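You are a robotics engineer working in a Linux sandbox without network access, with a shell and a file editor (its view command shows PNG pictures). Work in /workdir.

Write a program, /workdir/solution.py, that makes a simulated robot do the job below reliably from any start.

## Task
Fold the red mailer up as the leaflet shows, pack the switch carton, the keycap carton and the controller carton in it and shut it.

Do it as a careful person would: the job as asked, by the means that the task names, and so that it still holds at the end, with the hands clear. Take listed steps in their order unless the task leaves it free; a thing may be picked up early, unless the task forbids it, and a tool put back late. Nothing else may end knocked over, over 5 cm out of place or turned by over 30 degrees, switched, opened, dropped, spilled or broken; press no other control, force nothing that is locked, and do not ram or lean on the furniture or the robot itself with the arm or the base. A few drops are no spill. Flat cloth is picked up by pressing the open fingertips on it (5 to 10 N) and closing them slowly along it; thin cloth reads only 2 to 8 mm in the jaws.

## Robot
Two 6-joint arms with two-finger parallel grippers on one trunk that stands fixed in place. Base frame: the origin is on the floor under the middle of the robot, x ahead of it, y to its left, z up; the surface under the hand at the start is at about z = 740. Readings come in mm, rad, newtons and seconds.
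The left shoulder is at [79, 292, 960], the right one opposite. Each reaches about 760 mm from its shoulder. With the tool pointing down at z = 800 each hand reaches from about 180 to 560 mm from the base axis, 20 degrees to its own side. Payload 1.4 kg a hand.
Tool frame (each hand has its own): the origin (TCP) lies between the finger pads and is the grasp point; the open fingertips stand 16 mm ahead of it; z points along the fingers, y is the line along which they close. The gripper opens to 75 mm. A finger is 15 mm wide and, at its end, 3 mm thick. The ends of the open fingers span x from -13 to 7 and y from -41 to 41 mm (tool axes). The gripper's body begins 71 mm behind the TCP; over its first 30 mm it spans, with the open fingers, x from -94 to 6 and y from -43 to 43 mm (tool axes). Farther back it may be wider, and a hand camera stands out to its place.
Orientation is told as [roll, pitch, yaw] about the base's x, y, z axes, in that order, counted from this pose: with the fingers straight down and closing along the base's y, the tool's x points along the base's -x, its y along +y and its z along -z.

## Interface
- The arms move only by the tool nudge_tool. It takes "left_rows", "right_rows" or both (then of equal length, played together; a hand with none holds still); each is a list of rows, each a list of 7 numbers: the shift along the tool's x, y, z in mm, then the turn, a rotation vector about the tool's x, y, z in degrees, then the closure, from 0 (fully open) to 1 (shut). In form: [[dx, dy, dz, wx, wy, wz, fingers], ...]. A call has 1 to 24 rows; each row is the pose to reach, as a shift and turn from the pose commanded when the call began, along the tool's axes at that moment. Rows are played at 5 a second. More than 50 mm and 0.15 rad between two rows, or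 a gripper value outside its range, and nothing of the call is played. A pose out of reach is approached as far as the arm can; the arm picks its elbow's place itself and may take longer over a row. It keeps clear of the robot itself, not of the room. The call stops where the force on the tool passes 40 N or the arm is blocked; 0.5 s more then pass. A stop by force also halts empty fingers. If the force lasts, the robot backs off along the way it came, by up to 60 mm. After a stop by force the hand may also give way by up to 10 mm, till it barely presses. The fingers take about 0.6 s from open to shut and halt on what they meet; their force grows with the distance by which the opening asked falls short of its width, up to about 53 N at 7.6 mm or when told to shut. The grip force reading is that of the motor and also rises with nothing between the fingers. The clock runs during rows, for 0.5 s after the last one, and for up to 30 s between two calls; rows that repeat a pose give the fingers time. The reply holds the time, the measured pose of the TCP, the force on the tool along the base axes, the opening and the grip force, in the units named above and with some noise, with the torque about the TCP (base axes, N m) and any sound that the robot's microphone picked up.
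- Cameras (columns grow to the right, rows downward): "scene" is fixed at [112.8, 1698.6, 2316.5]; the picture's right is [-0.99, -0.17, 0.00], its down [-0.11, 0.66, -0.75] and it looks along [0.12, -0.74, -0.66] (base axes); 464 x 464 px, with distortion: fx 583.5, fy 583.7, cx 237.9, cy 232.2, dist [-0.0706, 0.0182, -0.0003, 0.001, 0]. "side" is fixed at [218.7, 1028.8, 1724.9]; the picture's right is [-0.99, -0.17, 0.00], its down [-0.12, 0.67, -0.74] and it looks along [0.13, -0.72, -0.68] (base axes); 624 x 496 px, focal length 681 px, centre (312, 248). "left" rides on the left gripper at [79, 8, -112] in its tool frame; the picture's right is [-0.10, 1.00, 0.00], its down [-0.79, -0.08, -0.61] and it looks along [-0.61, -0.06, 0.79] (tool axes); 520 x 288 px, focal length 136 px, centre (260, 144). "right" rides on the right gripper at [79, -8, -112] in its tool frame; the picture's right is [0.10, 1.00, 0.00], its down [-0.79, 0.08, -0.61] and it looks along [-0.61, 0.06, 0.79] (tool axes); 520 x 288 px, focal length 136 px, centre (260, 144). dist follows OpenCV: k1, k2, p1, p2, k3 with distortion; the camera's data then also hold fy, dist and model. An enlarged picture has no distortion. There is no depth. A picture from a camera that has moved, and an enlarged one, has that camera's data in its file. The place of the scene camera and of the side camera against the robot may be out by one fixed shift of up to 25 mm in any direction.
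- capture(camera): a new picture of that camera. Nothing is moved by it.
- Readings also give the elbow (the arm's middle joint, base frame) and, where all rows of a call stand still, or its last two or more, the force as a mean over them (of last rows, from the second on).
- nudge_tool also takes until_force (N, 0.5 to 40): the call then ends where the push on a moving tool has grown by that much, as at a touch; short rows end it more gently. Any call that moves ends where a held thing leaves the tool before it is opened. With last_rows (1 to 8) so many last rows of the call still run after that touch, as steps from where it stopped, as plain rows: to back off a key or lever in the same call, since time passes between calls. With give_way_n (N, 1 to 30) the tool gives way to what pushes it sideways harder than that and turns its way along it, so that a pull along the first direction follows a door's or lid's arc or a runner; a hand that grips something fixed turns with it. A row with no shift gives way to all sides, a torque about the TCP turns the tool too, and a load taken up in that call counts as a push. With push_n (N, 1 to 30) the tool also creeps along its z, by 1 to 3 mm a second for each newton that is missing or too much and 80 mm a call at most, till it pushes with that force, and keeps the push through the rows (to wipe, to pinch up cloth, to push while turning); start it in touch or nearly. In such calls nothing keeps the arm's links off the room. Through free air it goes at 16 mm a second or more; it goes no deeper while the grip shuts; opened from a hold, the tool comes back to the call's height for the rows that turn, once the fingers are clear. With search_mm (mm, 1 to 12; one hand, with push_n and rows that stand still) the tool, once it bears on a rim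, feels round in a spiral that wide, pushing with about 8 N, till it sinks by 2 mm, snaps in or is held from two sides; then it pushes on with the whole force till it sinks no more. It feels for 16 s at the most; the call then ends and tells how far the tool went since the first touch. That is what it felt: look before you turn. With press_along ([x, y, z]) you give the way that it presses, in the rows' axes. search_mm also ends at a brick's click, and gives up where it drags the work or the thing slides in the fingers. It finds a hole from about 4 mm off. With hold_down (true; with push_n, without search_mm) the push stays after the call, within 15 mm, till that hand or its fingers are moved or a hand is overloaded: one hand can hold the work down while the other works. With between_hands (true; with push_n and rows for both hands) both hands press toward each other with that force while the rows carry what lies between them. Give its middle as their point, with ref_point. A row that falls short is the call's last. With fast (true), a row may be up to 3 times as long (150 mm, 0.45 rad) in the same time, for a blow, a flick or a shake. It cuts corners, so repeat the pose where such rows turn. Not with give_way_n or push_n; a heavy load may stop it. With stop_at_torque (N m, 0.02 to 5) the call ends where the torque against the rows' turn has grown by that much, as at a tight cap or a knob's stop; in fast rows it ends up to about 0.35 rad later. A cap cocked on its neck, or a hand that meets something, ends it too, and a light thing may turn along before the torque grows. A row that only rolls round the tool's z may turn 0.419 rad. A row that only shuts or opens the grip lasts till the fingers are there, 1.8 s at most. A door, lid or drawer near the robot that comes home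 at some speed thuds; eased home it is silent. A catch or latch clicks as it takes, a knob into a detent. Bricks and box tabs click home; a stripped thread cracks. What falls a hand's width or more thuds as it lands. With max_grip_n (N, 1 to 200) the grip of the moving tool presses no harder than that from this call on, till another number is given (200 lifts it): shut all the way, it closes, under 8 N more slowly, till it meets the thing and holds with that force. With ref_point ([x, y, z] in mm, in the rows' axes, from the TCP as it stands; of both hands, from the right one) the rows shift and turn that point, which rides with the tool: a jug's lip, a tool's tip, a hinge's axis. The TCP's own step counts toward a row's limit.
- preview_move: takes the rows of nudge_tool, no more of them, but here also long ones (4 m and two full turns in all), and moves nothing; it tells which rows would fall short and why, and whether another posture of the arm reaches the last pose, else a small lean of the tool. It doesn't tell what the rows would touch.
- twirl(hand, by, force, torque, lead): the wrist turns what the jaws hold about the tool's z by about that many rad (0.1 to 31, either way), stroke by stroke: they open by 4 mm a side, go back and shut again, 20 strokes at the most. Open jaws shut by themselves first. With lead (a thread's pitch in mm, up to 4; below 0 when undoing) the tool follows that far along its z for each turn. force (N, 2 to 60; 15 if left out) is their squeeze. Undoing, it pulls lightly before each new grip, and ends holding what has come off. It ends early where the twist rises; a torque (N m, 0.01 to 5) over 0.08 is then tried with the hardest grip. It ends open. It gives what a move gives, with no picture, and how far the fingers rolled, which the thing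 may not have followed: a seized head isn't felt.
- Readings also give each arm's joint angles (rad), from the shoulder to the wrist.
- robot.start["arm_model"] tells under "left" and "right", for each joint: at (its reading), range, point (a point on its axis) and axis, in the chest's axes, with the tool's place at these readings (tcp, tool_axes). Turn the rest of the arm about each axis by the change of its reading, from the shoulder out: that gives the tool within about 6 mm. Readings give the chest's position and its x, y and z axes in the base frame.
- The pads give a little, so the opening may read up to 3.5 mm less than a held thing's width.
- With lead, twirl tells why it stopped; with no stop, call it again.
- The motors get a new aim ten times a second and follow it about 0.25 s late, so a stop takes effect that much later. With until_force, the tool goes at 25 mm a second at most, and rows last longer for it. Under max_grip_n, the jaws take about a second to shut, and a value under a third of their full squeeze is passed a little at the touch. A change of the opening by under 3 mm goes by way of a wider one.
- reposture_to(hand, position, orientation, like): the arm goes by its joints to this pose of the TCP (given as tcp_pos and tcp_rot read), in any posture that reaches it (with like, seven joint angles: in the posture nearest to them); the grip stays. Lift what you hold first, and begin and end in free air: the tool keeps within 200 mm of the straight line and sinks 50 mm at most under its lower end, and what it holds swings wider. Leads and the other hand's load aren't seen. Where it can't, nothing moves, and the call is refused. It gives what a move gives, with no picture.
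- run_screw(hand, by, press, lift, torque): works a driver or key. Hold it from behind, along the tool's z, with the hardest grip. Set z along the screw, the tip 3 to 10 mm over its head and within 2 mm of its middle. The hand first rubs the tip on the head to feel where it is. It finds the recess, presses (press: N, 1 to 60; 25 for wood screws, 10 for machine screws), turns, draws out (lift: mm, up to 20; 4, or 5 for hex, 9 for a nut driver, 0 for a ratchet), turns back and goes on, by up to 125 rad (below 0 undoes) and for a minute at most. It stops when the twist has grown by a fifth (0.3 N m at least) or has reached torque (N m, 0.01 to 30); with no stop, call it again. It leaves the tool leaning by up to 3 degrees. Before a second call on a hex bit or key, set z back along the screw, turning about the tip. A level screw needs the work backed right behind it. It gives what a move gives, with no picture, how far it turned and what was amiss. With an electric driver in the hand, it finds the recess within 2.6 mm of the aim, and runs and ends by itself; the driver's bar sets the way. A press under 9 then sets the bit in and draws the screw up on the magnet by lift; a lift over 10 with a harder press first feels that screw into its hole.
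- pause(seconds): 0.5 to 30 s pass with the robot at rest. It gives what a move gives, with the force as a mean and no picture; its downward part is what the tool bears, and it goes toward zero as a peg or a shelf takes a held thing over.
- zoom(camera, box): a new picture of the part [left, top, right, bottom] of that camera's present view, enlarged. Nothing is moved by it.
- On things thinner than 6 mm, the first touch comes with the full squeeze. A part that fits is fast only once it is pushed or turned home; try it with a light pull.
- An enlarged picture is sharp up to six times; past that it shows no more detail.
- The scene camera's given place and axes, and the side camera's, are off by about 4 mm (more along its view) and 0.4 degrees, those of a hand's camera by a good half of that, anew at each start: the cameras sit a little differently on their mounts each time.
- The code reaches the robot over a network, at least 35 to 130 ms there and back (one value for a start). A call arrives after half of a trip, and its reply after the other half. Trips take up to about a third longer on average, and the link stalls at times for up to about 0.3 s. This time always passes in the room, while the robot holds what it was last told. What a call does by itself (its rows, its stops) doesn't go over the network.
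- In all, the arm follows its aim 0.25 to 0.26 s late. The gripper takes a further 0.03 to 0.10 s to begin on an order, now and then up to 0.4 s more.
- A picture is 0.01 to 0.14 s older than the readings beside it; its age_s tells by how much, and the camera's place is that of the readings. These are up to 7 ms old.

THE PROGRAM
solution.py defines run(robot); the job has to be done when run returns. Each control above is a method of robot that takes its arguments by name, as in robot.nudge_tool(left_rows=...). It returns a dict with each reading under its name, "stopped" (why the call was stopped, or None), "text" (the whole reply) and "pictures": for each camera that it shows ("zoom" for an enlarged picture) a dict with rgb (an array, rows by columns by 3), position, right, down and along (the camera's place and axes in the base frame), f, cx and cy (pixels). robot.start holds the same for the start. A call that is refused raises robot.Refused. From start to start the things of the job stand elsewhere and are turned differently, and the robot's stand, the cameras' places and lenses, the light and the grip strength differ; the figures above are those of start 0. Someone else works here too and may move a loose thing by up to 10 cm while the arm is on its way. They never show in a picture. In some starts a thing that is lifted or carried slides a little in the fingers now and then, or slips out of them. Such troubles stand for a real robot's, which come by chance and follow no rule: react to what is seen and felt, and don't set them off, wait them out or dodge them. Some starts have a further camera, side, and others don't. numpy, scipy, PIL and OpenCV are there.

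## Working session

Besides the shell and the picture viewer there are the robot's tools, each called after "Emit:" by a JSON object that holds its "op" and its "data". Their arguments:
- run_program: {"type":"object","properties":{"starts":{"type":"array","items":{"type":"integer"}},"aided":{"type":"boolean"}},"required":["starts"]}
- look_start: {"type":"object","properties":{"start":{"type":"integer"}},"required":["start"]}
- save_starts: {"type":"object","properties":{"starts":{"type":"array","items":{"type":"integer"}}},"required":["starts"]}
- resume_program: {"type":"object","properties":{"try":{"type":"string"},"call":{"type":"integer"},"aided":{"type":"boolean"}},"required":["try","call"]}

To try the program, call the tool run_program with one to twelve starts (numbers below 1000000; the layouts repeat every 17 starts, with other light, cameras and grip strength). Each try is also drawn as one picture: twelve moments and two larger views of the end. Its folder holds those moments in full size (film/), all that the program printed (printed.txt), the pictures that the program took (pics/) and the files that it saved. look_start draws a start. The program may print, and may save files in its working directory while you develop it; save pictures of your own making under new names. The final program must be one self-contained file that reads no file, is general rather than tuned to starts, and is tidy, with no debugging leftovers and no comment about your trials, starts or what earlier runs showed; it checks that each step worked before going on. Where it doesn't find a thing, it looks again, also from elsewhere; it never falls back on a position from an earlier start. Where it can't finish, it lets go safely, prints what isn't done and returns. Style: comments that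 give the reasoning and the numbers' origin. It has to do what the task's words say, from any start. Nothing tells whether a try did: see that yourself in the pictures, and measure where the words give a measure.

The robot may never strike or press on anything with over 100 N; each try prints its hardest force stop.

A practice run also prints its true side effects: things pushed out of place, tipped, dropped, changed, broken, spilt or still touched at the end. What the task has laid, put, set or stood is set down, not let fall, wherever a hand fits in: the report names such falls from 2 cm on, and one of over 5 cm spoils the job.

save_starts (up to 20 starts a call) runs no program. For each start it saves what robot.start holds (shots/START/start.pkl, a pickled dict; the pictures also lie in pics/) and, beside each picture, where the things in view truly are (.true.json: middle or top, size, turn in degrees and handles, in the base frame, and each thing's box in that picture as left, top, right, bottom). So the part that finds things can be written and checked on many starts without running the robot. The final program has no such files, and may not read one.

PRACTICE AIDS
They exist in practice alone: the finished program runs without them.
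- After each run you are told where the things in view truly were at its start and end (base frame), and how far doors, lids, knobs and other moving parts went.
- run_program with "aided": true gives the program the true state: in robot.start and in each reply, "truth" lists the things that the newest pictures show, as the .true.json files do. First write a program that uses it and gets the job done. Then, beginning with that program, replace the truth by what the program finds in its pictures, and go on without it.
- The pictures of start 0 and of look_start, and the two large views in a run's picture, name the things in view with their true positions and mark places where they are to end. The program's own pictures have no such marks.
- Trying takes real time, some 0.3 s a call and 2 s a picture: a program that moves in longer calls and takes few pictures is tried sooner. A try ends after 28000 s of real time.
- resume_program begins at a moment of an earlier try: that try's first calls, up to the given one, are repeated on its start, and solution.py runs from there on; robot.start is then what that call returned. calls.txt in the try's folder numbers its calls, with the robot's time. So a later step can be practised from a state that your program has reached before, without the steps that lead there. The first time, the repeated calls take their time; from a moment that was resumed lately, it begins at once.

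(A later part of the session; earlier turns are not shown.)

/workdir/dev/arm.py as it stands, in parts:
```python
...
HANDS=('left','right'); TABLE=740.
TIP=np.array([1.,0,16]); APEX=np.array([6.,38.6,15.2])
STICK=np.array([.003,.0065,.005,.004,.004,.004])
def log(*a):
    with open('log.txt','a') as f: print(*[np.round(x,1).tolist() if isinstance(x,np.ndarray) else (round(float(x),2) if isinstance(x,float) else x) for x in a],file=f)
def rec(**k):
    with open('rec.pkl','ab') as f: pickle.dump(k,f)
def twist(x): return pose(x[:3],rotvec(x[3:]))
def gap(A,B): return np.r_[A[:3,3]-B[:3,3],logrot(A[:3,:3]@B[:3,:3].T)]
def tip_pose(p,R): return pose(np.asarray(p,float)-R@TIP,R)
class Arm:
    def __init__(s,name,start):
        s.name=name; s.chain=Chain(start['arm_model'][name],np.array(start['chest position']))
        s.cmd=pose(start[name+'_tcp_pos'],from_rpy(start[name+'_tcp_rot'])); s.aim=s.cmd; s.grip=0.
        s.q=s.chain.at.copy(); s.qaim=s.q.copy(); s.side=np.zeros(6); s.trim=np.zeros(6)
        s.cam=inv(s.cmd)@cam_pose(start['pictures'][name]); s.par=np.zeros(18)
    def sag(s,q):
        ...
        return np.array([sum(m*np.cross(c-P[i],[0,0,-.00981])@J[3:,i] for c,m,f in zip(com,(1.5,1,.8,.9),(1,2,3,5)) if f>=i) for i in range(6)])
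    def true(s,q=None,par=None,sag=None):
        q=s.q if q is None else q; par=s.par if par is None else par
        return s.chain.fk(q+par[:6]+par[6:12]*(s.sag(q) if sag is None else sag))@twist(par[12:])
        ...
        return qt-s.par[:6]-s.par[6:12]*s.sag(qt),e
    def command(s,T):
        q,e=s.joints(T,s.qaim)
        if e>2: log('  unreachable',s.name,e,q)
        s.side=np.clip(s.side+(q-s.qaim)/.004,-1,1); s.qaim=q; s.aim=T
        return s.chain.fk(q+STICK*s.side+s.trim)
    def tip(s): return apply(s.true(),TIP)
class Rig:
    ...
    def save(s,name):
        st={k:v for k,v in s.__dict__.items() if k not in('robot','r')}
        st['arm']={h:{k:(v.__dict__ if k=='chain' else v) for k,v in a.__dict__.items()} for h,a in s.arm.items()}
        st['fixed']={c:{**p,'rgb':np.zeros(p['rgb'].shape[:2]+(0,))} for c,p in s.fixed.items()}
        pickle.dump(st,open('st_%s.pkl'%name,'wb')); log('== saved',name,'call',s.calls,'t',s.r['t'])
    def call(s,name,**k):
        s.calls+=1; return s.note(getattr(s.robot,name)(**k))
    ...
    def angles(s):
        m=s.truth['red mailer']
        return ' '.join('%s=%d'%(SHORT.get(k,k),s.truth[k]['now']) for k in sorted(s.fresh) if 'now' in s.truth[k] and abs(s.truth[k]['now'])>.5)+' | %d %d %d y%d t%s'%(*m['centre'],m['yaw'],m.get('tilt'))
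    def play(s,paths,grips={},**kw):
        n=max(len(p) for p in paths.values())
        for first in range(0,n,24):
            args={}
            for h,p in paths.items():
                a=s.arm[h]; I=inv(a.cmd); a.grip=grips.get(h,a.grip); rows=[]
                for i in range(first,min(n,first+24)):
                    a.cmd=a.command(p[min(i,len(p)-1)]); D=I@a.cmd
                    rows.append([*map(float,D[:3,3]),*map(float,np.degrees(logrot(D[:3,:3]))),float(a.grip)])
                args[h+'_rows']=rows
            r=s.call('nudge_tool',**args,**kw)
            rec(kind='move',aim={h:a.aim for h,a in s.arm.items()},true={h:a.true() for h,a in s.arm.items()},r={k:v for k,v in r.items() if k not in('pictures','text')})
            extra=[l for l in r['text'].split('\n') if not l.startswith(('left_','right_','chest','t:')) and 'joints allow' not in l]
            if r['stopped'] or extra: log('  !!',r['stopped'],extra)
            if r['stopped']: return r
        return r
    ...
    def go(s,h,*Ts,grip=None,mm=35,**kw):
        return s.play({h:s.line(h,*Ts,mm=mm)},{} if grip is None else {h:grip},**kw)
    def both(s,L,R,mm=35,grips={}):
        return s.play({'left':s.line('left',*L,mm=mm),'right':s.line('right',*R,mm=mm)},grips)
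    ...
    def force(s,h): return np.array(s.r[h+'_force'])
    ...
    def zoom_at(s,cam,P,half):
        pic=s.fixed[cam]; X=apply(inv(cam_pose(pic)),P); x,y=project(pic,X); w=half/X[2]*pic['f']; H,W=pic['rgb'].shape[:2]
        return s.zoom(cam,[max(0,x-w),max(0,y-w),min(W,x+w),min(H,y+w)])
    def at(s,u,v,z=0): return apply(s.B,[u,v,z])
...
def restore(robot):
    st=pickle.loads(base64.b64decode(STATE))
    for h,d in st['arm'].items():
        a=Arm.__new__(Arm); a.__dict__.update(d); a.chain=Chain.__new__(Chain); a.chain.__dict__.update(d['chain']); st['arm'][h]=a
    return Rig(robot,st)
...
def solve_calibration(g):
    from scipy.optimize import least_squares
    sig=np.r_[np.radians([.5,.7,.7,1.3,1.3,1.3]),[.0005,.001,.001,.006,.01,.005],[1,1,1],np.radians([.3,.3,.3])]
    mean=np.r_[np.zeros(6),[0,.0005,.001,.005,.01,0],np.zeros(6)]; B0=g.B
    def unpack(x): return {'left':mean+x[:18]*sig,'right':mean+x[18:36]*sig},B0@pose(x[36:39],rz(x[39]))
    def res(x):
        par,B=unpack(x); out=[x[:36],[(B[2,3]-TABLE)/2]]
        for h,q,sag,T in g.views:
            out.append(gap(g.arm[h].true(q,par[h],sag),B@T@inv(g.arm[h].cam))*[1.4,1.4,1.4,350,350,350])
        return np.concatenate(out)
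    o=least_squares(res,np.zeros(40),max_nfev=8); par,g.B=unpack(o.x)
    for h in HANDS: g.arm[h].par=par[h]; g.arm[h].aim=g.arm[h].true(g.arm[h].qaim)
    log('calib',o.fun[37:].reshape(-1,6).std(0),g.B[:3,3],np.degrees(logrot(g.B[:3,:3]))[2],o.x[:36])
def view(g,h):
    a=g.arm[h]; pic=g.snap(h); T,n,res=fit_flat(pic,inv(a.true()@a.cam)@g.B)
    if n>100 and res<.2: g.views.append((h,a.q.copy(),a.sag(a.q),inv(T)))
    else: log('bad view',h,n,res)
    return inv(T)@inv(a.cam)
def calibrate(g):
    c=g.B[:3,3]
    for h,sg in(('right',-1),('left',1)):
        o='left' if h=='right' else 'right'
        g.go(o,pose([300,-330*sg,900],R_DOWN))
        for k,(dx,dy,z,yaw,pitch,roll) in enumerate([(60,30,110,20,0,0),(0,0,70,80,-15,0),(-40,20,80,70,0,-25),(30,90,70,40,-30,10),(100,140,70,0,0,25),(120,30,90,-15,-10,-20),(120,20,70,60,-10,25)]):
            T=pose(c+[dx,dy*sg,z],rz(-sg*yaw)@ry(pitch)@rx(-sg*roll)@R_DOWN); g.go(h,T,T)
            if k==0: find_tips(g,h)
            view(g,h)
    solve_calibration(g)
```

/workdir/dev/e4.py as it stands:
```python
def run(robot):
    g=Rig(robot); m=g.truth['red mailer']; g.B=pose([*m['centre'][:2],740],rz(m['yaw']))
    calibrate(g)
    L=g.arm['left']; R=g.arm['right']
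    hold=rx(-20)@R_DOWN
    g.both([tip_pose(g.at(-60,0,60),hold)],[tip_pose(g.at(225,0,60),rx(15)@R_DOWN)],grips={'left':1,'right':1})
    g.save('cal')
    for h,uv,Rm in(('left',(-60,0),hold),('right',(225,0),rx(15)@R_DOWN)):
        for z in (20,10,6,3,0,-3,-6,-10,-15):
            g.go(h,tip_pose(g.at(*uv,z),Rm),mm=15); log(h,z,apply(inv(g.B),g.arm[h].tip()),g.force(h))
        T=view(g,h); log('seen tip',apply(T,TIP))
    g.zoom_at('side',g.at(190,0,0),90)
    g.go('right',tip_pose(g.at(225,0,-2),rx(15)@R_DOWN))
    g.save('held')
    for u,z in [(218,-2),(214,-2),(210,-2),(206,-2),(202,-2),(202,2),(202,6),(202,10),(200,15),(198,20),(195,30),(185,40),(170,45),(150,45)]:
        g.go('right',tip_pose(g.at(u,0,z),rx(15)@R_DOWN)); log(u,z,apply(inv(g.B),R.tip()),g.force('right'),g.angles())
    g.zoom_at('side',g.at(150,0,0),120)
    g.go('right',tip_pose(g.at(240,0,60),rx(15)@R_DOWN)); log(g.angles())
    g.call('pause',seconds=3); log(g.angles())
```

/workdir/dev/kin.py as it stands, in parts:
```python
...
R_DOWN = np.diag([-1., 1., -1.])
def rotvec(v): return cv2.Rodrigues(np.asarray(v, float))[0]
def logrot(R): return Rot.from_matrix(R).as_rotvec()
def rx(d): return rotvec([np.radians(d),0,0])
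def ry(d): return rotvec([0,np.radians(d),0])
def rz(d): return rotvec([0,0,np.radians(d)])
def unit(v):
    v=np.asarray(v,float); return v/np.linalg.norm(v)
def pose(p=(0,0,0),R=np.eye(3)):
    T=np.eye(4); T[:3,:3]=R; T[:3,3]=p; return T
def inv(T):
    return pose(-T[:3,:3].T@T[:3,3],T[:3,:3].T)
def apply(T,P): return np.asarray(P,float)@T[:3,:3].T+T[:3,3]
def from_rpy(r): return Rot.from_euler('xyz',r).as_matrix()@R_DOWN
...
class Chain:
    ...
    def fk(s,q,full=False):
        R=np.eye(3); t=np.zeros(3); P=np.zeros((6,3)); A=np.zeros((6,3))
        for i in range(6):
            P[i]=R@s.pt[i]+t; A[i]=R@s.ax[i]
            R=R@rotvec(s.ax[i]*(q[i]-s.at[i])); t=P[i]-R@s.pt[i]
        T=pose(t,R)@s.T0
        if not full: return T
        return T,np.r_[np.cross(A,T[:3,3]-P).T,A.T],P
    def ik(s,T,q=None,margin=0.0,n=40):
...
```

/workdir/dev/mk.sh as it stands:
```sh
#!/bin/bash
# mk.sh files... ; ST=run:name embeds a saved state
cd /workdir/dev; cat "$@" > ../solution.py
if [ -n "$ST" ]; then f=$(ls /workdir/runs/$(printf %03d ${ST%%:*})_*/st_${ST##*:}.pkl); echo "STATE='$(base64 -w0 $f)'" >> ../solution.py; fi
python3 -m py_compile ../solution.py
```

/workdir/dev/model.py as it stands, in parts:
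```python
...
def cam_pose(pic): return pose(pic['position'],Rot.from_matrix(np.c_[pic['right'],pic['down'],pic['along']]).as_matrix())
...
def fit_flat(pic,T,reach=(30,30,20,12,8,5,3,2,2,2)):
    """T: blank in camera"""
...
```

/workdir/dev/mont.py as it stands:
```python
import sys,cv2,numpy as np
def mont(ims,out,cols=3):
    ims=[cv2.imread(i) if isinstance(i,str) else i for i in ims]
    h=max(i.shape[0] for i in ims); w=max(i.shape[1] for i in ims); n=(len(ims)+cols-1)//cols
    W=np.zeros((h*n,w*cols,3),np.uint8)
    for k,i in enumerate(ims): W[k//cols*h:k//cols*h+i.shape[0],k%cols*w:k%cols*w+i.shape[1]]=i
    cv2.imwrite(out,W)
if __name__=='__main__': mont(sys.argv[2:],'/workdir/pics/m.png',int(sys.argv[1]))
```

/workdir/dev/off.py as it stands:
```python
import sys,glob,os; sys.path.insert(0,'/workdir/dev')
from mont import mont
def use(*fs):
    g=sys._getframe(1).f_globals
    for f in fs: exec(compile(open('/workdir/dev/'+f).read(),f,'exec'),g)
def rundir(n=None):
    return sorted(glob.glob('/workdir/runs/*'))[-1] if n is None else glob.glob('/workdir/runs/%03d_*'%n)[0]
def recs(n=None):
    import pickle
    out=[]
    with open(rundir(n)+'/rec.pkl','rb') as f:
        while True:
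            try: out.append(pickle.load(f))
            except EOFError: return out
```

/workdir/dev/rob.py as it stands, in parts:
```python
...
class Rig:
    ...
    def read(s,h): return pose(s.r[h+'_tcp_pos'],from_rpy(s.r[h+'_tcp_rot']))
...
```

```bash
cd /workdir/dev; python3 - <<'EOF'
s=open('arm.py').read()
s=s.replace("(120,30,90,-15,-10,-20),(120,20,70,60,-10,25)","(100,50,90,-15,-15,-20),(80,40,70,60,-25,15)").replace("(60,30,110,20,0,0)","(40,40,110,20,0,0)")
s=s.replace("a=s.arm[h]; I=inv(a.cmd); a.grip","a=s.arm[h]; I=inv(a.cmd); a.grip")
s=s.replace("""        if e>2: log('  unreachable',s.name,e,q)
""","""        if e>2: log('  unreachable',s.name,e,q,T[:3,3]); raise RuntimeError('unreachable')
""")
open('arm.py','w').write(s)
EOF
cat > a7.py <<'EOF'
from off import *
use('kin.py','model.py','arm.py')
st=pickle.load(open('/workdir/shots/3/start.pkl','rb')); c=np.array([313,25,740])
for h,sg in(('right',-1),('left',1)):
    ch=Chain(st['arm_model'][h],np.array(st['chest position']))
    for k,(dx,dy,z,yaw,pitch,roll) in enumerate([(40,40,110,20,0,0),(0,0,70,80,-15,0),(-40,20,80,70,0,-25),(30,90,70,40,-30,10),(100,140,70,0,0,25),(100,50,90,-15,-15,-20),(80,40,70,60,-25,15)]):
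        T=pose(c+[dx,dy*sg,z],rz(-sg*yaw)@ry(pitch)@rx(-sg*roll)@R_DOWN); q,e=ch.ik(T); print(h,q.round(2),round(e))
# apex from start pictures
for s in range(17):
    st=pickle.load(open('/workdir/shots/%d/start.pkl'%s,'rb')); o=[]
    for h in HANDS:
        pic=st['pictures'][h]; cam=inv(pose(st[h+'_tcp_pos'],from_rpy(st[h+'_tcp_rot'])))@cam_pose(pic); o+=list(cam[:3,3].round(1))+[pic['f']]
    print(*o)
EOF
python3 a7.py;./mk.sh kin.py model.py arm.py e4.py
```

```text
right [0.73 0.77 1.28 1.09 1.57 0.38] 0
right [ 0.91  0.62  1.69  0.6   1.45 -0.47] 0
right [ 1.16  0.66  1.66  0.79  2.01 -0.07] 0
right [ 0.6   0.33  2.23  0.08  1.35 -0.08] 0
right [0.28 0.69 1.66 0.66 1.15 0.31] 0
right [0.73 1.1  0.76 1.44 1.97 1.07] 0
right [ 0.59  0.68  1.62  0.56  1.15 -0.45] 0
left [0.64 0.64 1.49 1.   1.57 0.29] 0
left [ 0.83  0.5   1.89  0.53  1.43 -0.55] 0
left [ 1.1   0.51  1.92  0.66  2.   -0.13] 0
left [ 0.47  0.25  2.33  0.08  1.28 -0.21] 0
left [0.16 0.66 1.7  0.7  1.14 0.18] 0
left [0.65 0.9  1.14 1.23 1.98 0.98] 0
left [ 0.49  0.61  1.75  0.55  1.12 -0.56] 0
79.3 8.3 -112.8 135.7 78.6 -7.5 -111.2 135.7
79.4 8.3 -113.1 135.7 79.2 -6.7 -111.3 135.7
79.9 7.6 -112.9 135.7 80.0 -7.0 -111.2 135.7
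79.4 8.1 -112.6 135.7 78.9 -7.5 -111.0 135.7
80.2 7.9 -112.4 135.7 78.5 -7.5 -111.2 135.7
79.9 7.7 -113.1 135.7 80.8 -8.0 -111.1 135.7
79.8 8.0 -112.6 135.7 79.9 -7.2 -111.3 135.7
79.7 7.4 -113.1 135.7 80.3 -8.9 -110.8 135.7
79.3 7.6 -112.8 135.7 79.6 -8.5 -111.4 135.7
79.6 7.3 -112.8 135.7 80.0 -8.6 -110.8 135.7
79.7 7.4 -113.1 135.7 80.4 -8.3 -111.2 135.7
79.7 8.1 -113.0 135.7 79.6 -6.7 -111.0 135.7
80.6 8.3 -112.3 135.7 79.8 -6.5 -111.0 135.7
79.5 7.7 -113.0 135.7 80.4 -8.2 -110.9 135.7
79.6 7.9 -113.1 135.7 79.0 -7.5 -111.4 135.7
79.5 7.8 -113.0 135.7 79.5 -6.9 -111.0 135.7
79.8 7.4 -112.8 135.7 80.4 -8.0 -111.3 135.7
```

Emit:
{"op": "run_program", "data": {"starts": [3], "aided": true}}

```text
start 3: the program ran to its end; ended at 84 s after 72 calls; force stops 0; side effects: spares box is still touched; picture: runs/008_start3/film.png
truly, at the start (base frame, mm): red mailer middle [313.0, 25.0, 741.0], turned -89.0 degrees; switch carton middle [493.0, 246.0, 749.0], turned -125.0 degrees; red mailer inside top [317.0, 25.0, 743.0], turned -89.0 degrees; keycap carton middle [352.0, -318.0, 748.0], turned -103.0 degrees; controller carton middle [471.0, -212.0, 748.0], turned -173.0 degrees; red mailer right inner wall middle [317.0, -161.0, 741.0], turned to -0.0 degrees (shut 90.0, open 0.0); red mailer right wall top middle [316.0, -130.0, 741.0], turned to -0.0 degrees (shut 90.0, open 0.0); red mailer right outer wall middle [316.0, -97.0, 741.0], turned to -0.0 degrees (shut 90.0, open 0.0); red mailer right back ear middle [394.0, -85.0, 741.0], turned to 0.0 degrees (shut 90.0, open 0.0); red mailer right front ear middle [236.0, -89.0, 741.0], turned to -0.0 degrees (shut 90.0, open 0.0); red mailer left front ear middle [231.0,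 135.0, 741.0], turned to -0.0 degrees (shut 90.0, open 0.0); red mailer front wall middle [232.0, 23.0, 741.0], turned to 0.0 degrees (shut 90.0, open 0.0); red mailer right lid wing middle [475.0, -74.0, 741.0], turned to 0.0 degrees (shut 90.0, open 0.0); red mailer left outer wall middle [309.0, 147.0, 741.0], turned to -0.0 degrees (shut 90.0, open 0.0); red mailer left wall top middle [309.0, 180.0, 741.0], turned to -0.0 degrees (shut 90.0, open 0.0); red mailer left inner wall middle [308.0, 211.0, 741.0], turned to -0.0 degrees (shut 90.0, open 0.0)
truly, at the end (base frame, mm): red mailer middle [313.0, 24.0, 741.0], turned -89.0 degrees; switch carton middle [493.0, 246.0, 749.0], turned -125.0 degrees; red mailer inside top [317.0, 24.0, 743.0], turned -89.0 degrees; keycap carton middle [352.0, -318.0, 748.0], turned -103.0 degrees; controller carton middle [471.0, -212.0, 748.0], turned -173.0 degrees; red mailer left outer wall middle [310.0, 146.0, 741.0], turned to 0.0 degrees (shut 90.0, open 0.0); red mailer left wall top middle [309.0, 179.0, 742.0], turned to -0.0 degrees (shut 90.0, open 0.0); red mailer left back ear middle [389.0, 138.0, 742.0], turned to 0.0 degrees (shut 90.0, open 0.0); red mailer right inner wall middle [317.0, -162.0, 742.0], turned to 0.5 degrees (shut 90.0, open 0.0); red mailer left front ear middle [231.0, 134.0, 742.0], turned to 0.0 degrees (shut 90.0, open 0.0); red mailer back wall middle [393.0, 26.0, 741.0], turned to 0.0 degrees (shut 90.0, open 0.0); red mailer front wall middle [232.0, 22.0, 742.0], turned to 0.0 degrees (shut 90.0, open 0.0); red mailer right wall top middle [317.0, -131.0, 742.0], turned to 0.4 degrees (shut 90.0, open 0.0); red mailer left inner wall middle [308.0, 210.0, 742.0], turned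 to -0.0 degrees (shut 90.0, open 0.0); red mailer right outer wall middle [316.0, -99.0, 742.0], turned to 0.2 degrees (shut 90.0, open 0.0); red mailer left lid wing middle [470.0, 131.0, 742.0], turned to 0.0 degrees (shut 90.0, open 0.0)
truly, parts that move: red mailer right inner wall turns from 90 (shut) to 0 (open) degrees: -0 at the start, -0 to 3.9 on the way, 0.5 at the end; red mailer right wall top turns from 90 (shut) to 0 (open) degrees: -0 at the start, -0 to 4.2 on the way, 0.4 at the end; red mailer right outer wall turns from 90 (shut) to 0 (open) degrees: -0 at the start, -0 to 2.8 on the way, 0.2 at the end; red mailer right back ear turns from 90 (shut) to 0 (open) degrees: 0 at the start, 0 to 0 on the way, 0 at the end; red mailer right front ear turns from 90 (shut) to 0 (open) degrees: -0 at the start, -0 to -0 on the way, -0 at the end; red mailer left front ear turns from 90 (shut) to 0 (open) degrees: -0 at the start, -0 to -0 on the way, 0 at the end; red mailer front wall turns from 90 (shut) to 0 (open) degrees: 0 at the start, 0 to 0 on the way, 0 at the end; red mailer right lid wing turns from 90 (shut) to 0 (open) degrees: 0 at the start, 0 to 0 on the way, 0 at the end
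```

```bash
cd /workdir; d=$(ls -d runs/* | tail -1); cat $d/log.txt; tail -1 $d/calls.txt; python3 dev/mont.py 2 $(ls $d/pics/*zoom.png | tail -2)
```

```text
tips right [3.4, 2.1, -3.4] [-0.0, 0.3, 0.0, -0.4]
tips left [-1.1, 0.7, 1.3] [-0.0, -0.1, 0.0, 0.1]
calib [0.9, 0.7, 1.8, 0.8, 0.8, 1.2] [318.6, 24.4, 738.9] -88.67 [-1.6, -0.8, 0.7, -1.5, -0.7, 1.1, 0.0, -0.4, -0.2, -0.8, -0.9, 0.2, 1.8, -1.8, -0.8, 1.2, 0.4, 0.1, -1.8, -0.6, 0.1, -1.0, -0.4, -0.0, 0.0, -0.0, 0.0, -0.6, -1.1, 0.4, 2.2, 1.3, -0.5, -0.4, 0.9, -0.3]
== saved cal call 33 t 48.9
left 20 [-61.7, -0.6, 18.5] [-1.6, -1.2, 1.5]
left 10 [-61.4, -1.5, 8.1] [-1.5, 0.4, 1.8]
left 6 [-61.7, -0.6, 5.4] [0.2, 0.2, 1.2]
left 3 [-61.2, -1.0, 5.4] [-0.7, 0.9, 3.5]
left 0 [-61.3, -0.5, 5.2] [-2.1, 1.6, 6.5]
left -3 [-61.0, -1.0, 4.7] [-1.1, 2.2, 7.9]
left -6 [-60.6, -1.2, 4.7] [-0.8, 2.8, 9.4]
left -10 [-60.4, -1.1, 4.6] [-2.3, 3.2, 12.5]
left -15 [-60.5, -1.7, 4.1] [-2.3, 6.5, 16.5]
seen tip [-63.5, -0.1, 5.1]
right 20 [224.0, -2.0, 18.8] [0.5, 0.0, 0.7]
right 10 [224.3, -2.4, 8.9] [-0.1, 0.3, -0.6]
right 6 [224.3, -2.1, 5.3] [-0.1, -0.2, -0.6]
right 3 [223.9, -1.6, 2.4] [-0.4, 0.5, 1.0]
right 0 [223.9, -1.7, 0.7] [1.5, -0.8, 5.0]
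right -3 [223.8, -1.2, 0.7] [0.5, -1.1, 5.7]
right -6 [223.8, -1.2, 0.7] [-0.7, -1.5, 7.5]
right -10 [223.5, -1.3, 0.8] [-1.8, -2.5, 11.2]
right -15 [223.1, -2.2, -0.1] [-2.0, -3.4, 16.0]
seen tip [224.0, 1.7, 2.9]
== saved held call 55 t 66.5
218 -2 [221.3, -0.7, 0.8] [-1.6, -4.0, 5.6]  | 313 24 741 y-89 t0
214 -2 [220.8, -0.3, 1.0] [-2.2, -4.4, 5.9]  | 313 24 741 y-89 t0
210 -2 [220.9, 0.0, 1.2] [-0.6, -4.4, 7.5]  | 313 24 741 y-89 t0
206 -2 [220.3, -1.0, 0.9] [-1.1, -5.5, 7.6]  | 313 24 741 y-89 t0
202 -2 [217.9, -1.3, 0.5] [-1.6, -4.2, 5.2]  | 313 24 741 y-89 t0
202 2 [217.6, -0.0, 1.3] [0.5, -3.6, 0.4]  | 313 24 741 y-89 t0
202 6 [217.6, -0.3, 1.6] [0.5, -3.6, -1.3]  | 313 24 741 y-89 t0
202 10 [217.6, 0.1, 6.3] [0.0, -3.4, -0.2] outerR=1 topR=0 | 313 24 741 y-89 t0
200 15 [217.0, -0.1, 11.2] [1.0, -4.2, -0.6] innerR=2 outerR=2 topR=2 | 313 24 741 y-89 t0
198 20 [216.2, 0.5, 16.4] [2.1, -4.1, -1.1] innerR=3 outerR=2 topR=4 | 313 24 741 y-89 t0
195 30 [199.2, 1.5, 29.2] [-0.2, 0.1, -0.6] innerR=0 | 313 24 741 y-89 t0
185 40 [187.0, 1.1, 38.6] [0.2, 0.2, -1.1] innerR=0 | 313 24 741 y-89 t0
170 45 [171.8, 0.9, 44.2] [-1.1, -0.2, -1.4] innerR=0 | 313 24 741 y-89 t0
150 45 [150.3, 0.3, 44.2] [-1.0, -0.2, 1.2] innerR=0 | 313 24 741 y-89 t0
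 | 313 24 741 y-89 t0
 | 313 24 741 y-89 t0
72 83.7 s pause
```

View /workdir/pics/m.png

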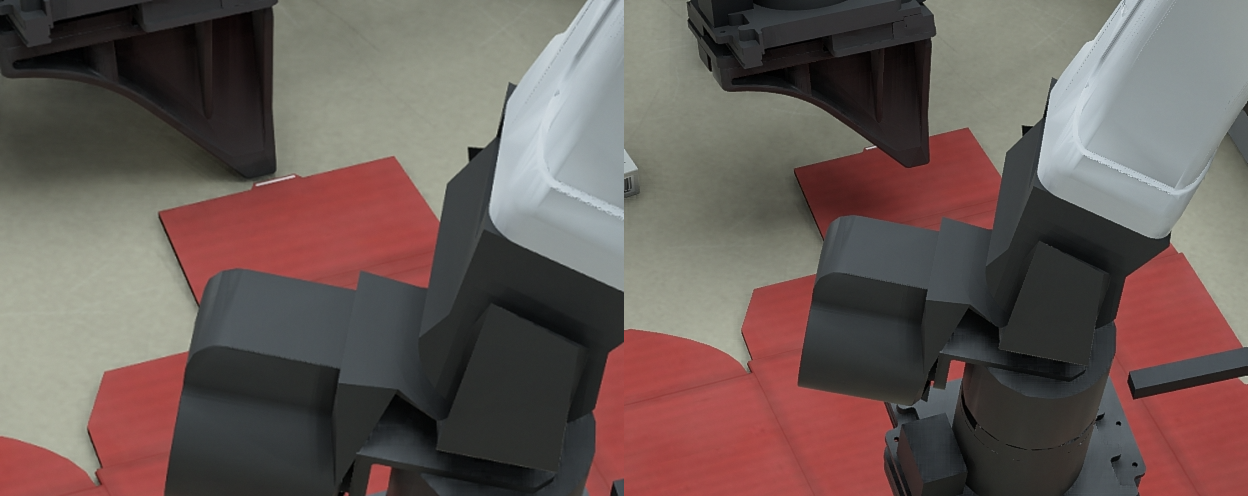

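```bash
cd /workdir/dev; cat > a8.py <<'EOF'
from off import *
use('kin.py','model.py','arm.py')
def log(*a): print(*[np.round(x,1).tolist() if isinstance(x,np.ndarray) else x for x in a])
class Rb: start={}
for sh in ([0,0,0],[1,0,-2],[2,0,-2],[2,0,-3]):
    STATE=base64.b64encode(open(rundir(8)+'/st_cal.pkl','rb').read())
    g=restore(Rb)
    for a in g.arm.values(): a.cam=pose(sh)@a.cam
    solve_calibration(g)
EOF
python3 a8.py
```

```text
calib [0.9, 0.7, 1.8, 0.8, 0.8, 1.2] [318.6, 24.4, 738.9] -88.66691834874251 [-1.6, -0.8, 0.7, -1.5, -0.7, 1.1, 0.0, -0.4, -0.2, -0.8, -0.9, 0.2, 1.8, -1.8, -0.8, 1.2, 0.4, 0.1, -1.8, -0.6, 0.1, -1.0, -0.4, -0.0, -0.0, -0.0, 0.0, -0.6, -1.1, 0.4, 2.2, 1.3, -0.5, -0.4, 0.9, -0.3]
calib [0.8, 0.8, 1.8, 0.7, 0.8, 1.2] [318.3, 24.4, 739.5] -88.66021896088333 [-1.6, -0.8, 0.8, -1.5, -0.7, 1.2, -0.0, -0.4, -0.1, -1.0, -1.0, 0.2, 0.9, -1.8, 0.4, 1.2, 0.4, 0.1, -1.7, -0.6, 0.1, -1.0, -0.4, -0.0, -0.0, -0.0, 0.0, -0.8, -1.3, 0.3, 1.3, 1.4, 0.7, -0.4, 1.0, -0.3]
calib [0.8, 0.8, 1.8, 0.7, 0.8, 1.2] [318.4, 24.4, 739.4] -88.66273137109125 [-1.6, -0.7, 0.7, -1.5, -0.7, 1.2, -0.0, -0.4, -0.2, -1.0, -1.0, 0.2, 0.2, -1.8, 0.5, 1.2, 0.4, 0.1, -1.7, -0.5, 0.0, -1.0, -0.4, -0.0, 0.0, -0.0, -0.0, -0.7, -1.3, 0.3, 0.6, 1.4, 0.8, -0.4, 1.0, -0.3]
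calib [0.8, 0.9, 1.8, 0.7, 0.8, 1.2] [318.2, 24.4, 739.8] -88.65813278651 [-1.6, -0.8, 0.7, -1.5, -0.7, 1.2, -0.0, -0.4, -0.1, -1.1, -1.1, 0.2, 0.1, -1.8, 1.0, 1.2, 0.4, 0.1, -1.7, -0.5, 0.1, -1.0, -0.4, -0.0, -0.0, -0.0, 0.0, -0.8, -1.4, 0.3, 0.5, 1.4, 1.4, -0.4, 1.0, -0.3]
```

```bash
cd /workdir/dev; cat >> a8.py <<'EOF'
np.set_printoptions(suppress=True,linewidth=160)
for h,q,sag,T in g.views:
    d=gap(g.arm[h].true(q,sag=sag),g.B@T@inv(g.arm[h].cam)); print(h,d[:3].round(1),np.degrees(d[3:]).round(2),q.round(2),sag.round(2))
EOF
python3 a8.py | tail -14
```

```text
right [ 0.2  0.6 -0.2] [0.12 0.25 0.09] [0.73 0.78 1.28 1.09 1.57 0.38] [ 0.   11.72  5.47  0.18  0.05 -0.  ]
right [-0.6  0.5  1.3] [ 0.23 -0.01  0.02] [ 0.91  0.62  1.7   0.6   1.45 -0.47] [ 0.   10.58  5.4   0.63  0.02  0.  ]
right [0.1 0.6 2.3] [ 0.12 -0.01  0.1 ] [ 1.16  0.66  1.67  0.78  2.   -0.07] [ 0.   10.44  4.97  0.24 -0.3   0.05]
right [-0.2  0.3 -0.7] [-0.    0.01 -0.34] [ 0.6   0.33  2.23  0.08  1.35 -0.08] [ 0.    7.95  5.07  1.08  0.12 -0.02]
right [-0.8  0.1 -2.3] [-0.01  0.13 -0.04] [0.28 0.69 1.66 0.66 1.15 0.31] [ 0.   10.78  5.09  0.42  0.32 -0.05]
right [1.  0.4 0.4] [-0.03  0.24  0.3 ] [0.73 1.09 0.79 1.43 1.97 1.07] [ 0.   13.29  5.36 -0.07 -0.17  0.04]
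right [ 0.2 -1.4 -0.7] [ 0.03 -0.04 -0.19] [ 0.59  0.69  1.62  0.56  1.14 -0.46] [ 0.   11.15  5.49  0.7   0.23 -0.03]
left [-0.1 -0.1  0.2] [-0.12  0.32 -0.15] [0.65 0.64 1.5  1.   1.57 0.3 ] [ 0.   10.7   5.33  0.18  0.04 -0.  ]
left [-0.4 -0.5  1. ] [-0.21 -0.11 -0.04] [ 0.83  0.5   1.89  0.53  1.44 -0.56] [0.   9.44 5.18 0.62 0.03 0.  ]
left [ 0.8 -1.   1.8] [-0.23 -0.08  0.01] [ 1.1   0.51  1.92  0.66  2.   -0.13] [ 0.    9.11  4.72  0.28 -0.31  0.05]
left [-0.3 -0.  -1.5] [-0.    0.05  0.38] [ 0.46  0.25  2.34  0.08  1.28 -0.21] [ 0.    7.14  4.93  1.04  0.15 -0.02]
left [-0.6  0.2 -1.8] [-0.03  0.09  0.05] [0.16 0.66 1.71 0.7  1.14 0.18] [ 0.   10.42  4.94  0.32  0.31 -0.05]
left [ 0.9 -0.6  0.7] [ 0.08  0.27 -0.25] [0.65 0.9  1.14 1.23 1.99 0.98] [ 0.   12.29  5.28 -0.02 -0.18  0.04]
left [-0.4  1.  -0.5] [ 0.   -0.06  0.06] [ 0.49  0.61  1.75  0.55  1.12 -0.56] [ 0.   10.38  5.28  0.63  0.23 -0.03]
```

```bash
cd /workdir/dev; cat > a9.py <<'EOF'
from off import *
use('kin.py','model.py','arm.py')
np.set_printoptions(suppress=True,linewidth=170)
class Rb: start={}
STATE=base64.b64encode(open(rundir(8)+'/st_cal.pkl','rb').read()); g=restore(Rb)
for a in g.arm.values(): a.cam=pose([1.5,0,-2])@a.cam
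B=pose([313,25,740],rz(-88.8)); V=[(h,q,T) for h,q,_,T in g.views]
for r in recs(5):
    if r['kind']=='pic':
        T,n,res=fit_flat(r['pic'],inv(cam_pose(r['pic']))@B); V.append((r['h'],r['q'],inv(T)))
def skew(p): return np.array([[0,-p[2],p[1]],[p[2],0,-p[0]],[-p[1],p[0],0]])
def frame(T,c): # small motion of everything beyond a point c
    return np.block([[np.eye(3),-skew(T[:3,3]-c)/200],[np.zeros((3,3)),np.eye(3)/200]])
W=np.array([1,1,1,200,200,200.])
def fit(use_):
    A=[];b=[];names=[]
    for h,q,C in V:
        a=g.arm[h]; F,J,P=a.chain.fk(q,True); tau=a.sag(q); Rt=F[:3,:3]
        blocks={'off':J/57.3,'mount':np.block([[Rt,np.zeros((3,3))],[np.zeros((3,3)),Rt/200]])*.7,'flex':J*tau*[0,.001,.001,.01,.01,.01],'lash':J*np.tanh(tau/[1,1,1,.05,.03,.01])/200,
          'base':frame(F,P[0])*1.,'len':np.r_[np.c_[unit(P[2]-P[1]),unit(P[3]-P[2]),unit(P[5]-P[3])],np.zeros((3,3))],
          'cyc':np.c_[J*np.sin(q*2),J*np.cos(q*2)]/200,'gain':J*(q-[.6,.6,1.6,.7,1.57,0])/100,
          'bend':np.c_[frame(F,P[0])[:,3:]@J[3:,1]*tau[1]/10]}
        row=[];names=[]
        for hh in HANDS:
            for k in use_:
                if k in blocks: row.append(blocks[k]*(hh==h)); names+=[(hh,k,blocks[k].shape[1])]
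        w=-frame(F,B[:3,3])*[.3,.3,.3,2*('tilt' in use_),2*('tilt' in use_),1]; row.append(w); names.append(('w','w',6))
        A.append(np.hstack(row)*W[:,None]); b.append(gap(B@C@inv(a.cam),F)*W)
    A=np.vstack(A);b=np.hstack(b); H=A@np.linalg.solve(A.T@A+.3*np.eye(A.shape[1]),A.T); x=np.linalg.solve(A.T@A+.3*np.eye(A.shape[1]),A.T@b)
    r=b-A@x; loo=np.array([np.linalg.solve(np.eye(6)-H[i:i+6,i:i+6],r[i:i+6]) for i in range(0,len(b),6)])
    print(use_,np.sqrt((loo**2).mean(0)).round(2)); return x,names
base=['off','mount']
for e in ([],['flex'],['lash'],['flex','lash'],['flex','lash','tilt'],['flex','lash','base'],['flex','lash','len'],['flex','lash','cyc'],['flex','lash','gain'],['flex','lash','bend'],['flex','lash','tilt','gain'],['flex','lash','base','gain'],['flex','lash','base','cyc'],['flex','lash','base','len']): fit(base+e)
x,names=fit(base+['flex','lash','base']); i=0
for h,k,n in names: print(h,k,x[i:i+n].round(2)); i+=n
EOF
python3 a9.py
```

```text
['off', 'mount'] [0.93 0.79 1.23 0.71 0.68 0.75]
['off', 'mount', 'flex'] [0.84 0.76 1.12 0.78 0.67 0.73]
['off', 'mount', 'lash'] [0.89 0.79 1.25 0.74 0.58 0.72]
['off', 'mount', 'flex', 'lash'] [0.84 0.77 1.13 0.83 0.62 0.71]
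['off', 'mount', 'flex', 'lash', 'tilt'] [0.56 0.66 0.53 0.33 0.44 0.39]
['off', 'mount', 'flex', 'lash', 'base'] [0.52 0.58 0.42 0.38 0.3  0.37]
['off', 'mount', 'flex', 'lash', 'len'] [0.72 0.71 1.09 0.77 0.54 0.72]
['off', 'mount', 'flex', 'lash', 'cyc'] [0.79 0.78 1.19 0.79 0.54 0.72]
['off', 'mount', 'flex', 'lash', 'gain'] [0.74 0.73 1.15 0.81 0.61 0.75]
['off', 'mount', 'flex', 'lash', 'bend'] [0.83 0.76 1.12 0.82 0.61 0.71]
['off', 'mount', 'flex', 'lash', 'tilt', 'gain'] [0.57 0.64 0.51 0.34 0.37 0.41]
['off', 'mount', 'flex', 'lash', 'base', 'gain'] [0.53 0.59 0.41 0.39 0.31 0.39]
['off', 'mount', 'flex', 'lash', 'base', 'cyc'] [0.51 0.61 0.45 0.39 0.29 0.39]
['off', 'mount', 'flex', 'lash', 'base', 'len'] [0.52 0.58 0.42 0.38 0.29 0.37]
['off', 'mount', 'flex', 'lash', 'base'] [0.52 0.58 0.42 0.38 0.3  0.37]
left off [-0.44 -0.66  0.49 -1.83 -1.82  1.8 ]
left mount [ 0.26 -0.2   0.87  0.6  -0.54 -0.32]
left flex [ 0.    1.24 -0.18  0.75  0.6   0.08]
left lash [ 0.   -0.19  0.14  0.23  0.15  0.21]
left base [-3.39  2.25  0.13  1.36 -2.78  0.13]
right off [-0.43 -0.26  0.37 -1.05 -1.54  0.37]
right mount [-0.21 -0.45  0.91  0.52  0.02  0.17]
right flex [ 0.    0.93 -0.19  0.44  0.7   0.14]
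right lash [ 0.   -0.07  0.11  0.18  0.14  0.29]
right base [-2.32 -1.15 -0.64 -1.24 -3.59 -0.12]
w w [ 1.71 -0.33  0.15  0.    0.    0.48]
```

```bash
cd /workdir/dev; python3 - <<'EOF'
s=open('arm.py').read()
s=s.replace("APEX=np.array([6.,38.6,15.2])","APEX=np.array([7.3,38.6,13.])").replace("s.par=np.zeros(18)","s.par=PAR_MEAN.copy()")
a=s.index("    def true(s"); b=s.index("    def command(")
s=s[:a]+'''    def bent(s,par,sag): return par[:6]+par[6:12]*sag+par[12:18]*np.tanh(sag/LASH_TORQUE)
    def stand(s,par): return pose(s.chain.pt[0])@twist(par[24:])@pose(-s.chain.pt[0])
    def true(s,q=None,par=None,sag=None):
        q=s.q if q is None else q; par=s.par if par is None else par
        return s.stand(par)@s.chain.fk(q+s.bent(par,s.sag(q) if sag is None else sag))@twist(par[18:24])
    def joints(s,T,q,margin=0.):
        qt,e=s.chain.ik(inv(s.stand(s.par))@T@inv(twist(s.par[18:24])),q+s.par[:6],margin)
        return qt-s.bent(s.par,s.sag(qt)),e
'''+s[b:]
s=s.replace("def log(","""LASH_TORQUE=np.array([1,1,1,.05,.03,.01])
PAR_MEAN=np.r_[np.zeros(6),[0,.001,0,.006,.006,0],[0,0,0,.001,.001,.001],np.zeros(12)]
PAR_SIGMA=np.r_[np.radians([.5,.7,.7,1.4,1.4,1.4]),[.0005,.001,.001,.004,.004,.003],[.001]*6,[.7]*3,np.radians([.25]*3),[2.]*3,np.radians([.7,.7,.2])]
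def log(""",1)
a=s.index("    sig=np.r_[np.radians([.5"); b=s.index("def view(")
s=s[:a]+'''    B0=g.B; n=len(PAR_MEAN)
    def unpack(x): return {'left':PAR_MEAN+x[:n]*PAR_SIGMA,'right':PAR_MEAN+x[n:2*n]*PAR_SIGMA},B0@pose([*x[-3:-1],0],rz(x[-1]))
    def res(x):
        par,B=unpack(x); out=[x[:-3]]
        for h,q,sag,T in g.views:
            out.append(gap(g.arm[h].true(q,par[h],sag),B@T@inv(g.arm[h].cam))*[2,2,2,500,500,500])
        return np.concatenate(out)
    o=least_squares(res,np.zeros(2*n+3),max_nfev=4); par,g.B=unpack(o.x)
    for h in HANDS: g.arm[h].par=par[h]; g.arm[h].aim=g.arm[h].true(g.arm[h].qaim)
    log('calib',o.fun[2*n:].reshape(-1,6).std(0),g.B[:3,3],np.degrees(logrot(g.B[:3,:3]))[2]); rec(kind='calib',x=o.x)
'''+s[b:]
open('arm.py','w').write(s)
EOF
cat > e5.py <<'EOF'
def arc(g,hinge,out,r,a0,a1,n,Rm,along=0,turn=0.):
    """tip on a circle about a hinge (blank frame); out = direction of the flat flap"""
    o=np.array([*out,0.]); ax=np.array([out[1],-out[0],0.]); Ts=[]
    for a in np.linspace(a0,a1,n):
        p=np.array([*hinge,1.5])+r*(o*np.cos(np.radians(a))+np.array([0,0,np.sin(np.radians(a))]))
        Ts.append(tip_pose(g.at(*p),rotvec(g.B[:3,:3]@ax*np.radians(a*turn))@Rm))
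    return Ts
def run(robot):
    g=Rig(robot); m=g.truth['red mailer']; g.B=pose([*m['centre'][:2],740],rz(m['yaw']))
    calibrate(g)
    L=g.arm['left']; R=g.arm['right']; loc=lambda a:apply(inv(g.B),a.tip())
    hold=rx(-25)@R_DOWN
    g.both([tip_pose(g.at(-70,10,60),hold)],[tip_pose(g.at(225,30,60),rx(10)@R_DOWN)],grips={'left':1,'right':1})
    g.save('cal')
    g.go('left',tip_pose(g.at(-70,10,10),hold)); g.go('left',tip_pose(g.at(-70,10,-10),hold),mm=10); log(loc(L),g.force('left'))
    g.zoom_at('side',g.at(190,0,0),120)
    g.save('held')
    # front wall, flat face of the shut fingers against its edge
    Rm=rz(90)@R_DOWN; Rm=ry(-10)@Rm
    g.go('right',tip_pose(g.at(150,-120,60),Rm),tip_pose(g.at(70,-118,30),Rm))
    g.zoom_at('scene',g.at(0,-80,0),130)
    g.go('right',tip_pose(g.at(70,-116,-1),Rm),mm=10); log(loc(R),g.force('right'))
    g.go('right',tip_pose(g.at(70,-95,-1),Rm),mm=10); log(loc(R),g.force('right'),g.angles())
    g.save('edge')
    for a0,a1 in((0,15),(15,30),(30,45),(45,60)):
        g.go('right',*arc(g,(70,-51.5),(0,-1),45,a0,a1,3,Rm)[1:]); log(a1,loc(R),g.force('right'),g.angles())
    g.zoom_at('scene',g.at(0,-80,0),130)
    g.go('right',tip_pose(g.at(70,-130,50),Rm)); log(g.angles())
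    g.call('pause',seconds=3); log(g.angles())
EOF
./mk.sh kin.py model.py arm.py e5.py
cat > v.sh <<'EOF'
#!/bin/bash
# v.sh [cols] [n last pictures] : log and montage of the last run
cd /workdir; d=$(ls -d runs/* | tail -1); cat $d/log.txt; tail -1 $d/calls.txt; python3 dev/mont.py ${1:-2} $(ls $d/pics/*.png | grep -v /000_ | tail -${2:-2})
EOF
chmod +x v.sh
```

```text
(no output)
```

Emit:
{"op": "run_program", "data": {"starts": [3], "aided": true}}

```text
start 3: the program ran to its end; ended at 66 s after 47 calls; force stops 0; side effects: spares box is still touched; picture: runs/009_start3/film.png
truly, at the start (base frame, mm): red mailer middle [313.0, 25.0, 741.0], turned -89.0 degrees; switch carton middle [493.0, 246.0, 749.0], turned -125.0 degrees; red mailer inside top [317.0, 25.0, 743.0], turned -89.0 degrees; keycap carton middle [352.0, -318.0, 748.0], turned -103.0 degrees; controller carton middle [471.0, -212.0, 748.0], turned -173.0 degrees; red mailer right inner wall middle [317.0, -161.0, 741.0], turned to -0.0 degrees (shut 90.0, open 0.0); red mailer right wall top middle [316.0, -130.0, 741.0], turned to -0.0 degrees (shut 90.0, open 0.0); red mailer right outer wall middle [316.0, -97.0, 741.0], turned to -0.0 degrees (shut 90.0, open 0.0); red mailer right back ear middle [394.0, -85.0, 741.0], turned to 0.0 degrees (shut 90.0, open 0.0); red mailer right front ear middle [236.0, -89.0, 741.0], turned to -0.0 degrees (shut 90.0, open 0.0); red mailer left front ear middle [231.0, 135.0, 741.0], turned to -0.0 degrees (shut 90.0, open 0.0); red mailer front wall middle [232.0, 23.0, 741.0], turned to 0.0 degrees (shut 90.0, open 0.0); red mailer right lid wing middle [475.0, -74.0, 741.0], turned to 0.0 degrees (shut 90.0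, open 0.0); red mailer left outer wall middle [309.0, 147.0, 741.0], turned to -0.0 degrees (shut 90.0, open 0.0); red mailer left wall top middle [309.0, 180.0, 741.0], turned to -0.0 degrees (shut 90.0, open 0.0); red mailer left inner wall middle [308.0, 211.0, 741.0], turned to -0.0 degrees (shut 90.0, open 0.0)
truly, at the end (base frame, mm): red mailer middle [313.0, 23.0, 741.0], turned -88.0 degrees; switch carton middle [493.0, 246.0, 749.0], turned -125.0 degrees; red mailer inside top [317.0, 24.0, 743.0], turned -88.0 degrees; keycap carton middle [352.0, -318.0, 748.0], turned -103.0 degrees; controller carton middle [471.0, -212.0, 748.0], turned -173.0 degrees; red mailer left outer wall middle [310.0, 146.0, 742.0], turned to 0.0 degrees (shut 90.0, open 0.0); red mailer left back ear middle [389.0, 138.0, 742.0], turned to 0.0 degrees (shut 90.0, open 0.0); red mailer left wall top middle [309.0, 178.0, 742.0], turned to -0.0 degrees (shut 90.0, open 0.0); red mailer left front ear middle [231.0, 134.0, 742.0], turned to 0.0 degrees (shut 90.0, open 0.0); red mailer back wall middle [394.0, 26.0, 741.0], turned to 0.0 degrees (shut 90.0, open 0.0); red mailer left inner wall middle [308.0, 210.0, 742.0], turned to -0.0 degrees (shut 90.0, open 0.0); red mailer front wall middle [233.0, 21.0, 742.0], turned to 0.0 degrees (shut 90.0, open 0.0); red mailer right front ear middle [237.0, -91.0, 742.0], turned to -0.0 degrees (shut 90.0, open 0.0); red mailer left lid wing middle [470.0, 131.0, 741.0], turned to 0.0 degrees (shut 90.0, open 0.0); red mailer lid middle [472.0, 28.0, 742.0], turned to -0.0 degrees (shut 90.0, open 0.0); red mailer right outer wall middle [316.0, -99.0, 742.0], turned to 0.1 degrees (shut 90.0, open 0.0)
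truly, parts that move: red mailer right inner wall turns from 90 (shut) to 0 (open) degrees: -0 at the start, -0 to -0 on the way, -0 at the end; red mailer right wall top turns from 90 (shut) to 0 (open) degrees: -0 at the start, -0 to -0 on the way, -0 at the end; red mailer right outer wall turns from 90 (shut) to 0 (open) degrees: -0 at the start, -0 to 0.1 on the way, 0.1 at the end; red mailer right back ear turns from 90 (shut) to 0 (open) degrees: 0 at the start, 0 to 0 on the way, 0 at the end; red mailer right front ear turns from 90 (shut) to 0 (open) degrees: -0 at the start, -0 to -0 on the way, -0 at the end; red mailer left front ear turns from 90 (shut) to 0 (open) degrees: -0 at the start, -0 to -0 on the way, 0 at the end; red mailer front wall turns from 90 (shut) to 0 (open) degrees: 0 at the start, 0 to 0 on the way, 0 at the end; red mailer right lid wing turns from 90 (shut) to 0 (open) degrees: 0 at the start, 0 to 0 on the way, 0 at the end
```

```bash
/workdir/dev/v.sh
```

```text
tips right [2.2, 2.1, -1.3] [-0.0, 0.3, 0.0, -0.3]
tips left [-2.4, 0.7, 3.4] [-0.0, -0.0, 0.0, 0.0]
calib [1.0, 1.1, 0.5, 0.5, 0.7, 0.8] [316.0, 24.6, 740.0] -88.62
== saved cal call 33 t 48.6
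[-69.8, 8.8, 3.3] [-1.7, 4.1, 10.5]
== saved held call 36 t 50.7
  !! None ["right hand out of reach, approached as far as the arm can: row 15 (row 15: the arm would meet the robot's body; short by 15.0 mm and 0.0 rad)"]
  !! None ["right hand out of reach, approached as far as the arm can: row 1 (row 1: the arm would meet the robot's body; short by 9.0 mm and 0.0 rad)"]
[137.5, -120.3, 53.7] [0.5, -0.5, 0.1]
[134.1, -98.5, 55.7] [-1.4, 0.0, 0.0]  | 313 24 741 y-88 t0
== saved edge call 40 t 56.9
15 [132.1, -96.6, 71.7] [-0.2, -0.6, -1.6]  | 313 24 741 y-88 t0
30 [132.2, -92.3, 82.9] [-0.4, -1.1, -1.8]  | 313 24 741 y-88 t0
45 [132.5, -85.9, 90.8] [-0.4, -1.1, -1.2]  | 313 24 741 y-88 t0
60 [131.8, -76.6, 99.3] [-1.0, -0.5, -0.1]  | 313 24 741 y-88 t0
 | 313 24 741 y-88 t0
 | 313 23 741 y-88 t0
47 66.1 s pause
```

View /workdir/pics/m.png

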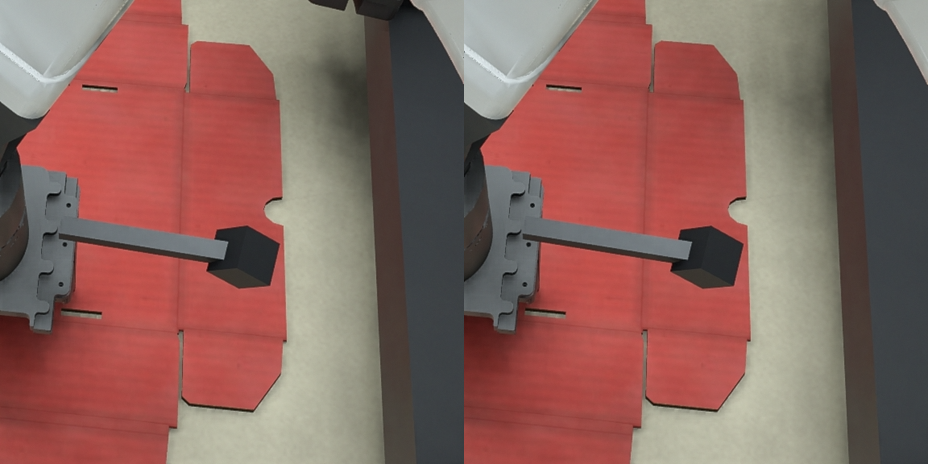

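```bash
cd /workdir/dev; cat > e6.py <<'EOF'
import re
def preview(g,h,Ts):
    a=g.arm[h]; I=inv(a.cmd); rows=[]
    for T in Ts:
        D=I@T; rows.append([*map(float,D[:3,3]),*map(float,np.degrees(logrot(D[:3,:3]))),float(a.grip)])
    r=g.call('preview_move',**{h+'_rows':rows}); return r['text']
def run(robot):
    g=Rig(robot); t0=time.time()
    g.both([pose([350,400,900],R_DOWN)],[pose([350,-100,900],R_DOWN)],grips={'left':1,'right':1})
    for y in (-30,-150):
      for name,Rm in [('down',R_DOWN),('yaw90',rz(90)@R_DOWN),('yaw45',rz(45)@R_DOWN),('yaw135',rz(135)@R_DOWN),('y90lean10',ry(-10)@rz(90)@R_DOWN),('y90lean30',ry(-30)@rz(90)@R_DOWN),('pitch-30',ry(-30)@R_DOWN),('pitch20',ry(20)@R_DOWN),('y90p45',rz(90)@ry(-45)@R_DOWN),('roll60',rx(60)@R_DOWN)]:
        Ts=[tip_pose([x,y,745],Rm) for x in range(340,110,-10)]
        t=preview(g,'right',Ts); m=re.search(r'row (\d+)',t); log(y,name,350-10*int(m[1]) if m else None,re.findall(r'\((.*?);',t)[:1])
    log(time.time()-t0)
    for nl,Rl in [('down',R_DOWN),('roll25',rx(-25)@R_DOWN),('roll45',rx(-45)@R_DOWN),('y-90p45',rz(-90)@ry(-45)@R_DOWN)]:
        g.go('left',tip_pose([330,100,900],Rl),tip_pose([330,100,770],Rl))
        for name,Rm in [('down',R_DOWN),('roll25',rx(25)@R_DOWN),('roll45',rx(45)@R_DOWN),('y90',rz(90)@R_DOWN),('y90p45',rz(90)@ry(-45)@R_DOWN)]:
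            Ts=[tip_pose([330,y,770],Rm) for y in range(-130,110,10)]
            t=preview(g,'right',Ts); m=re.search(r'row (\d+)',t); log(nl,name,240-10*int(m[1]) if m else None,re.findall(r'\((.*?);',t)[:1])
        g.go('left',tip_pose([330,100,900],Rl))
    log(t)
EOF
./mk.sh kin.py model.py arm.py e6.py
```

```text
(no output)
```

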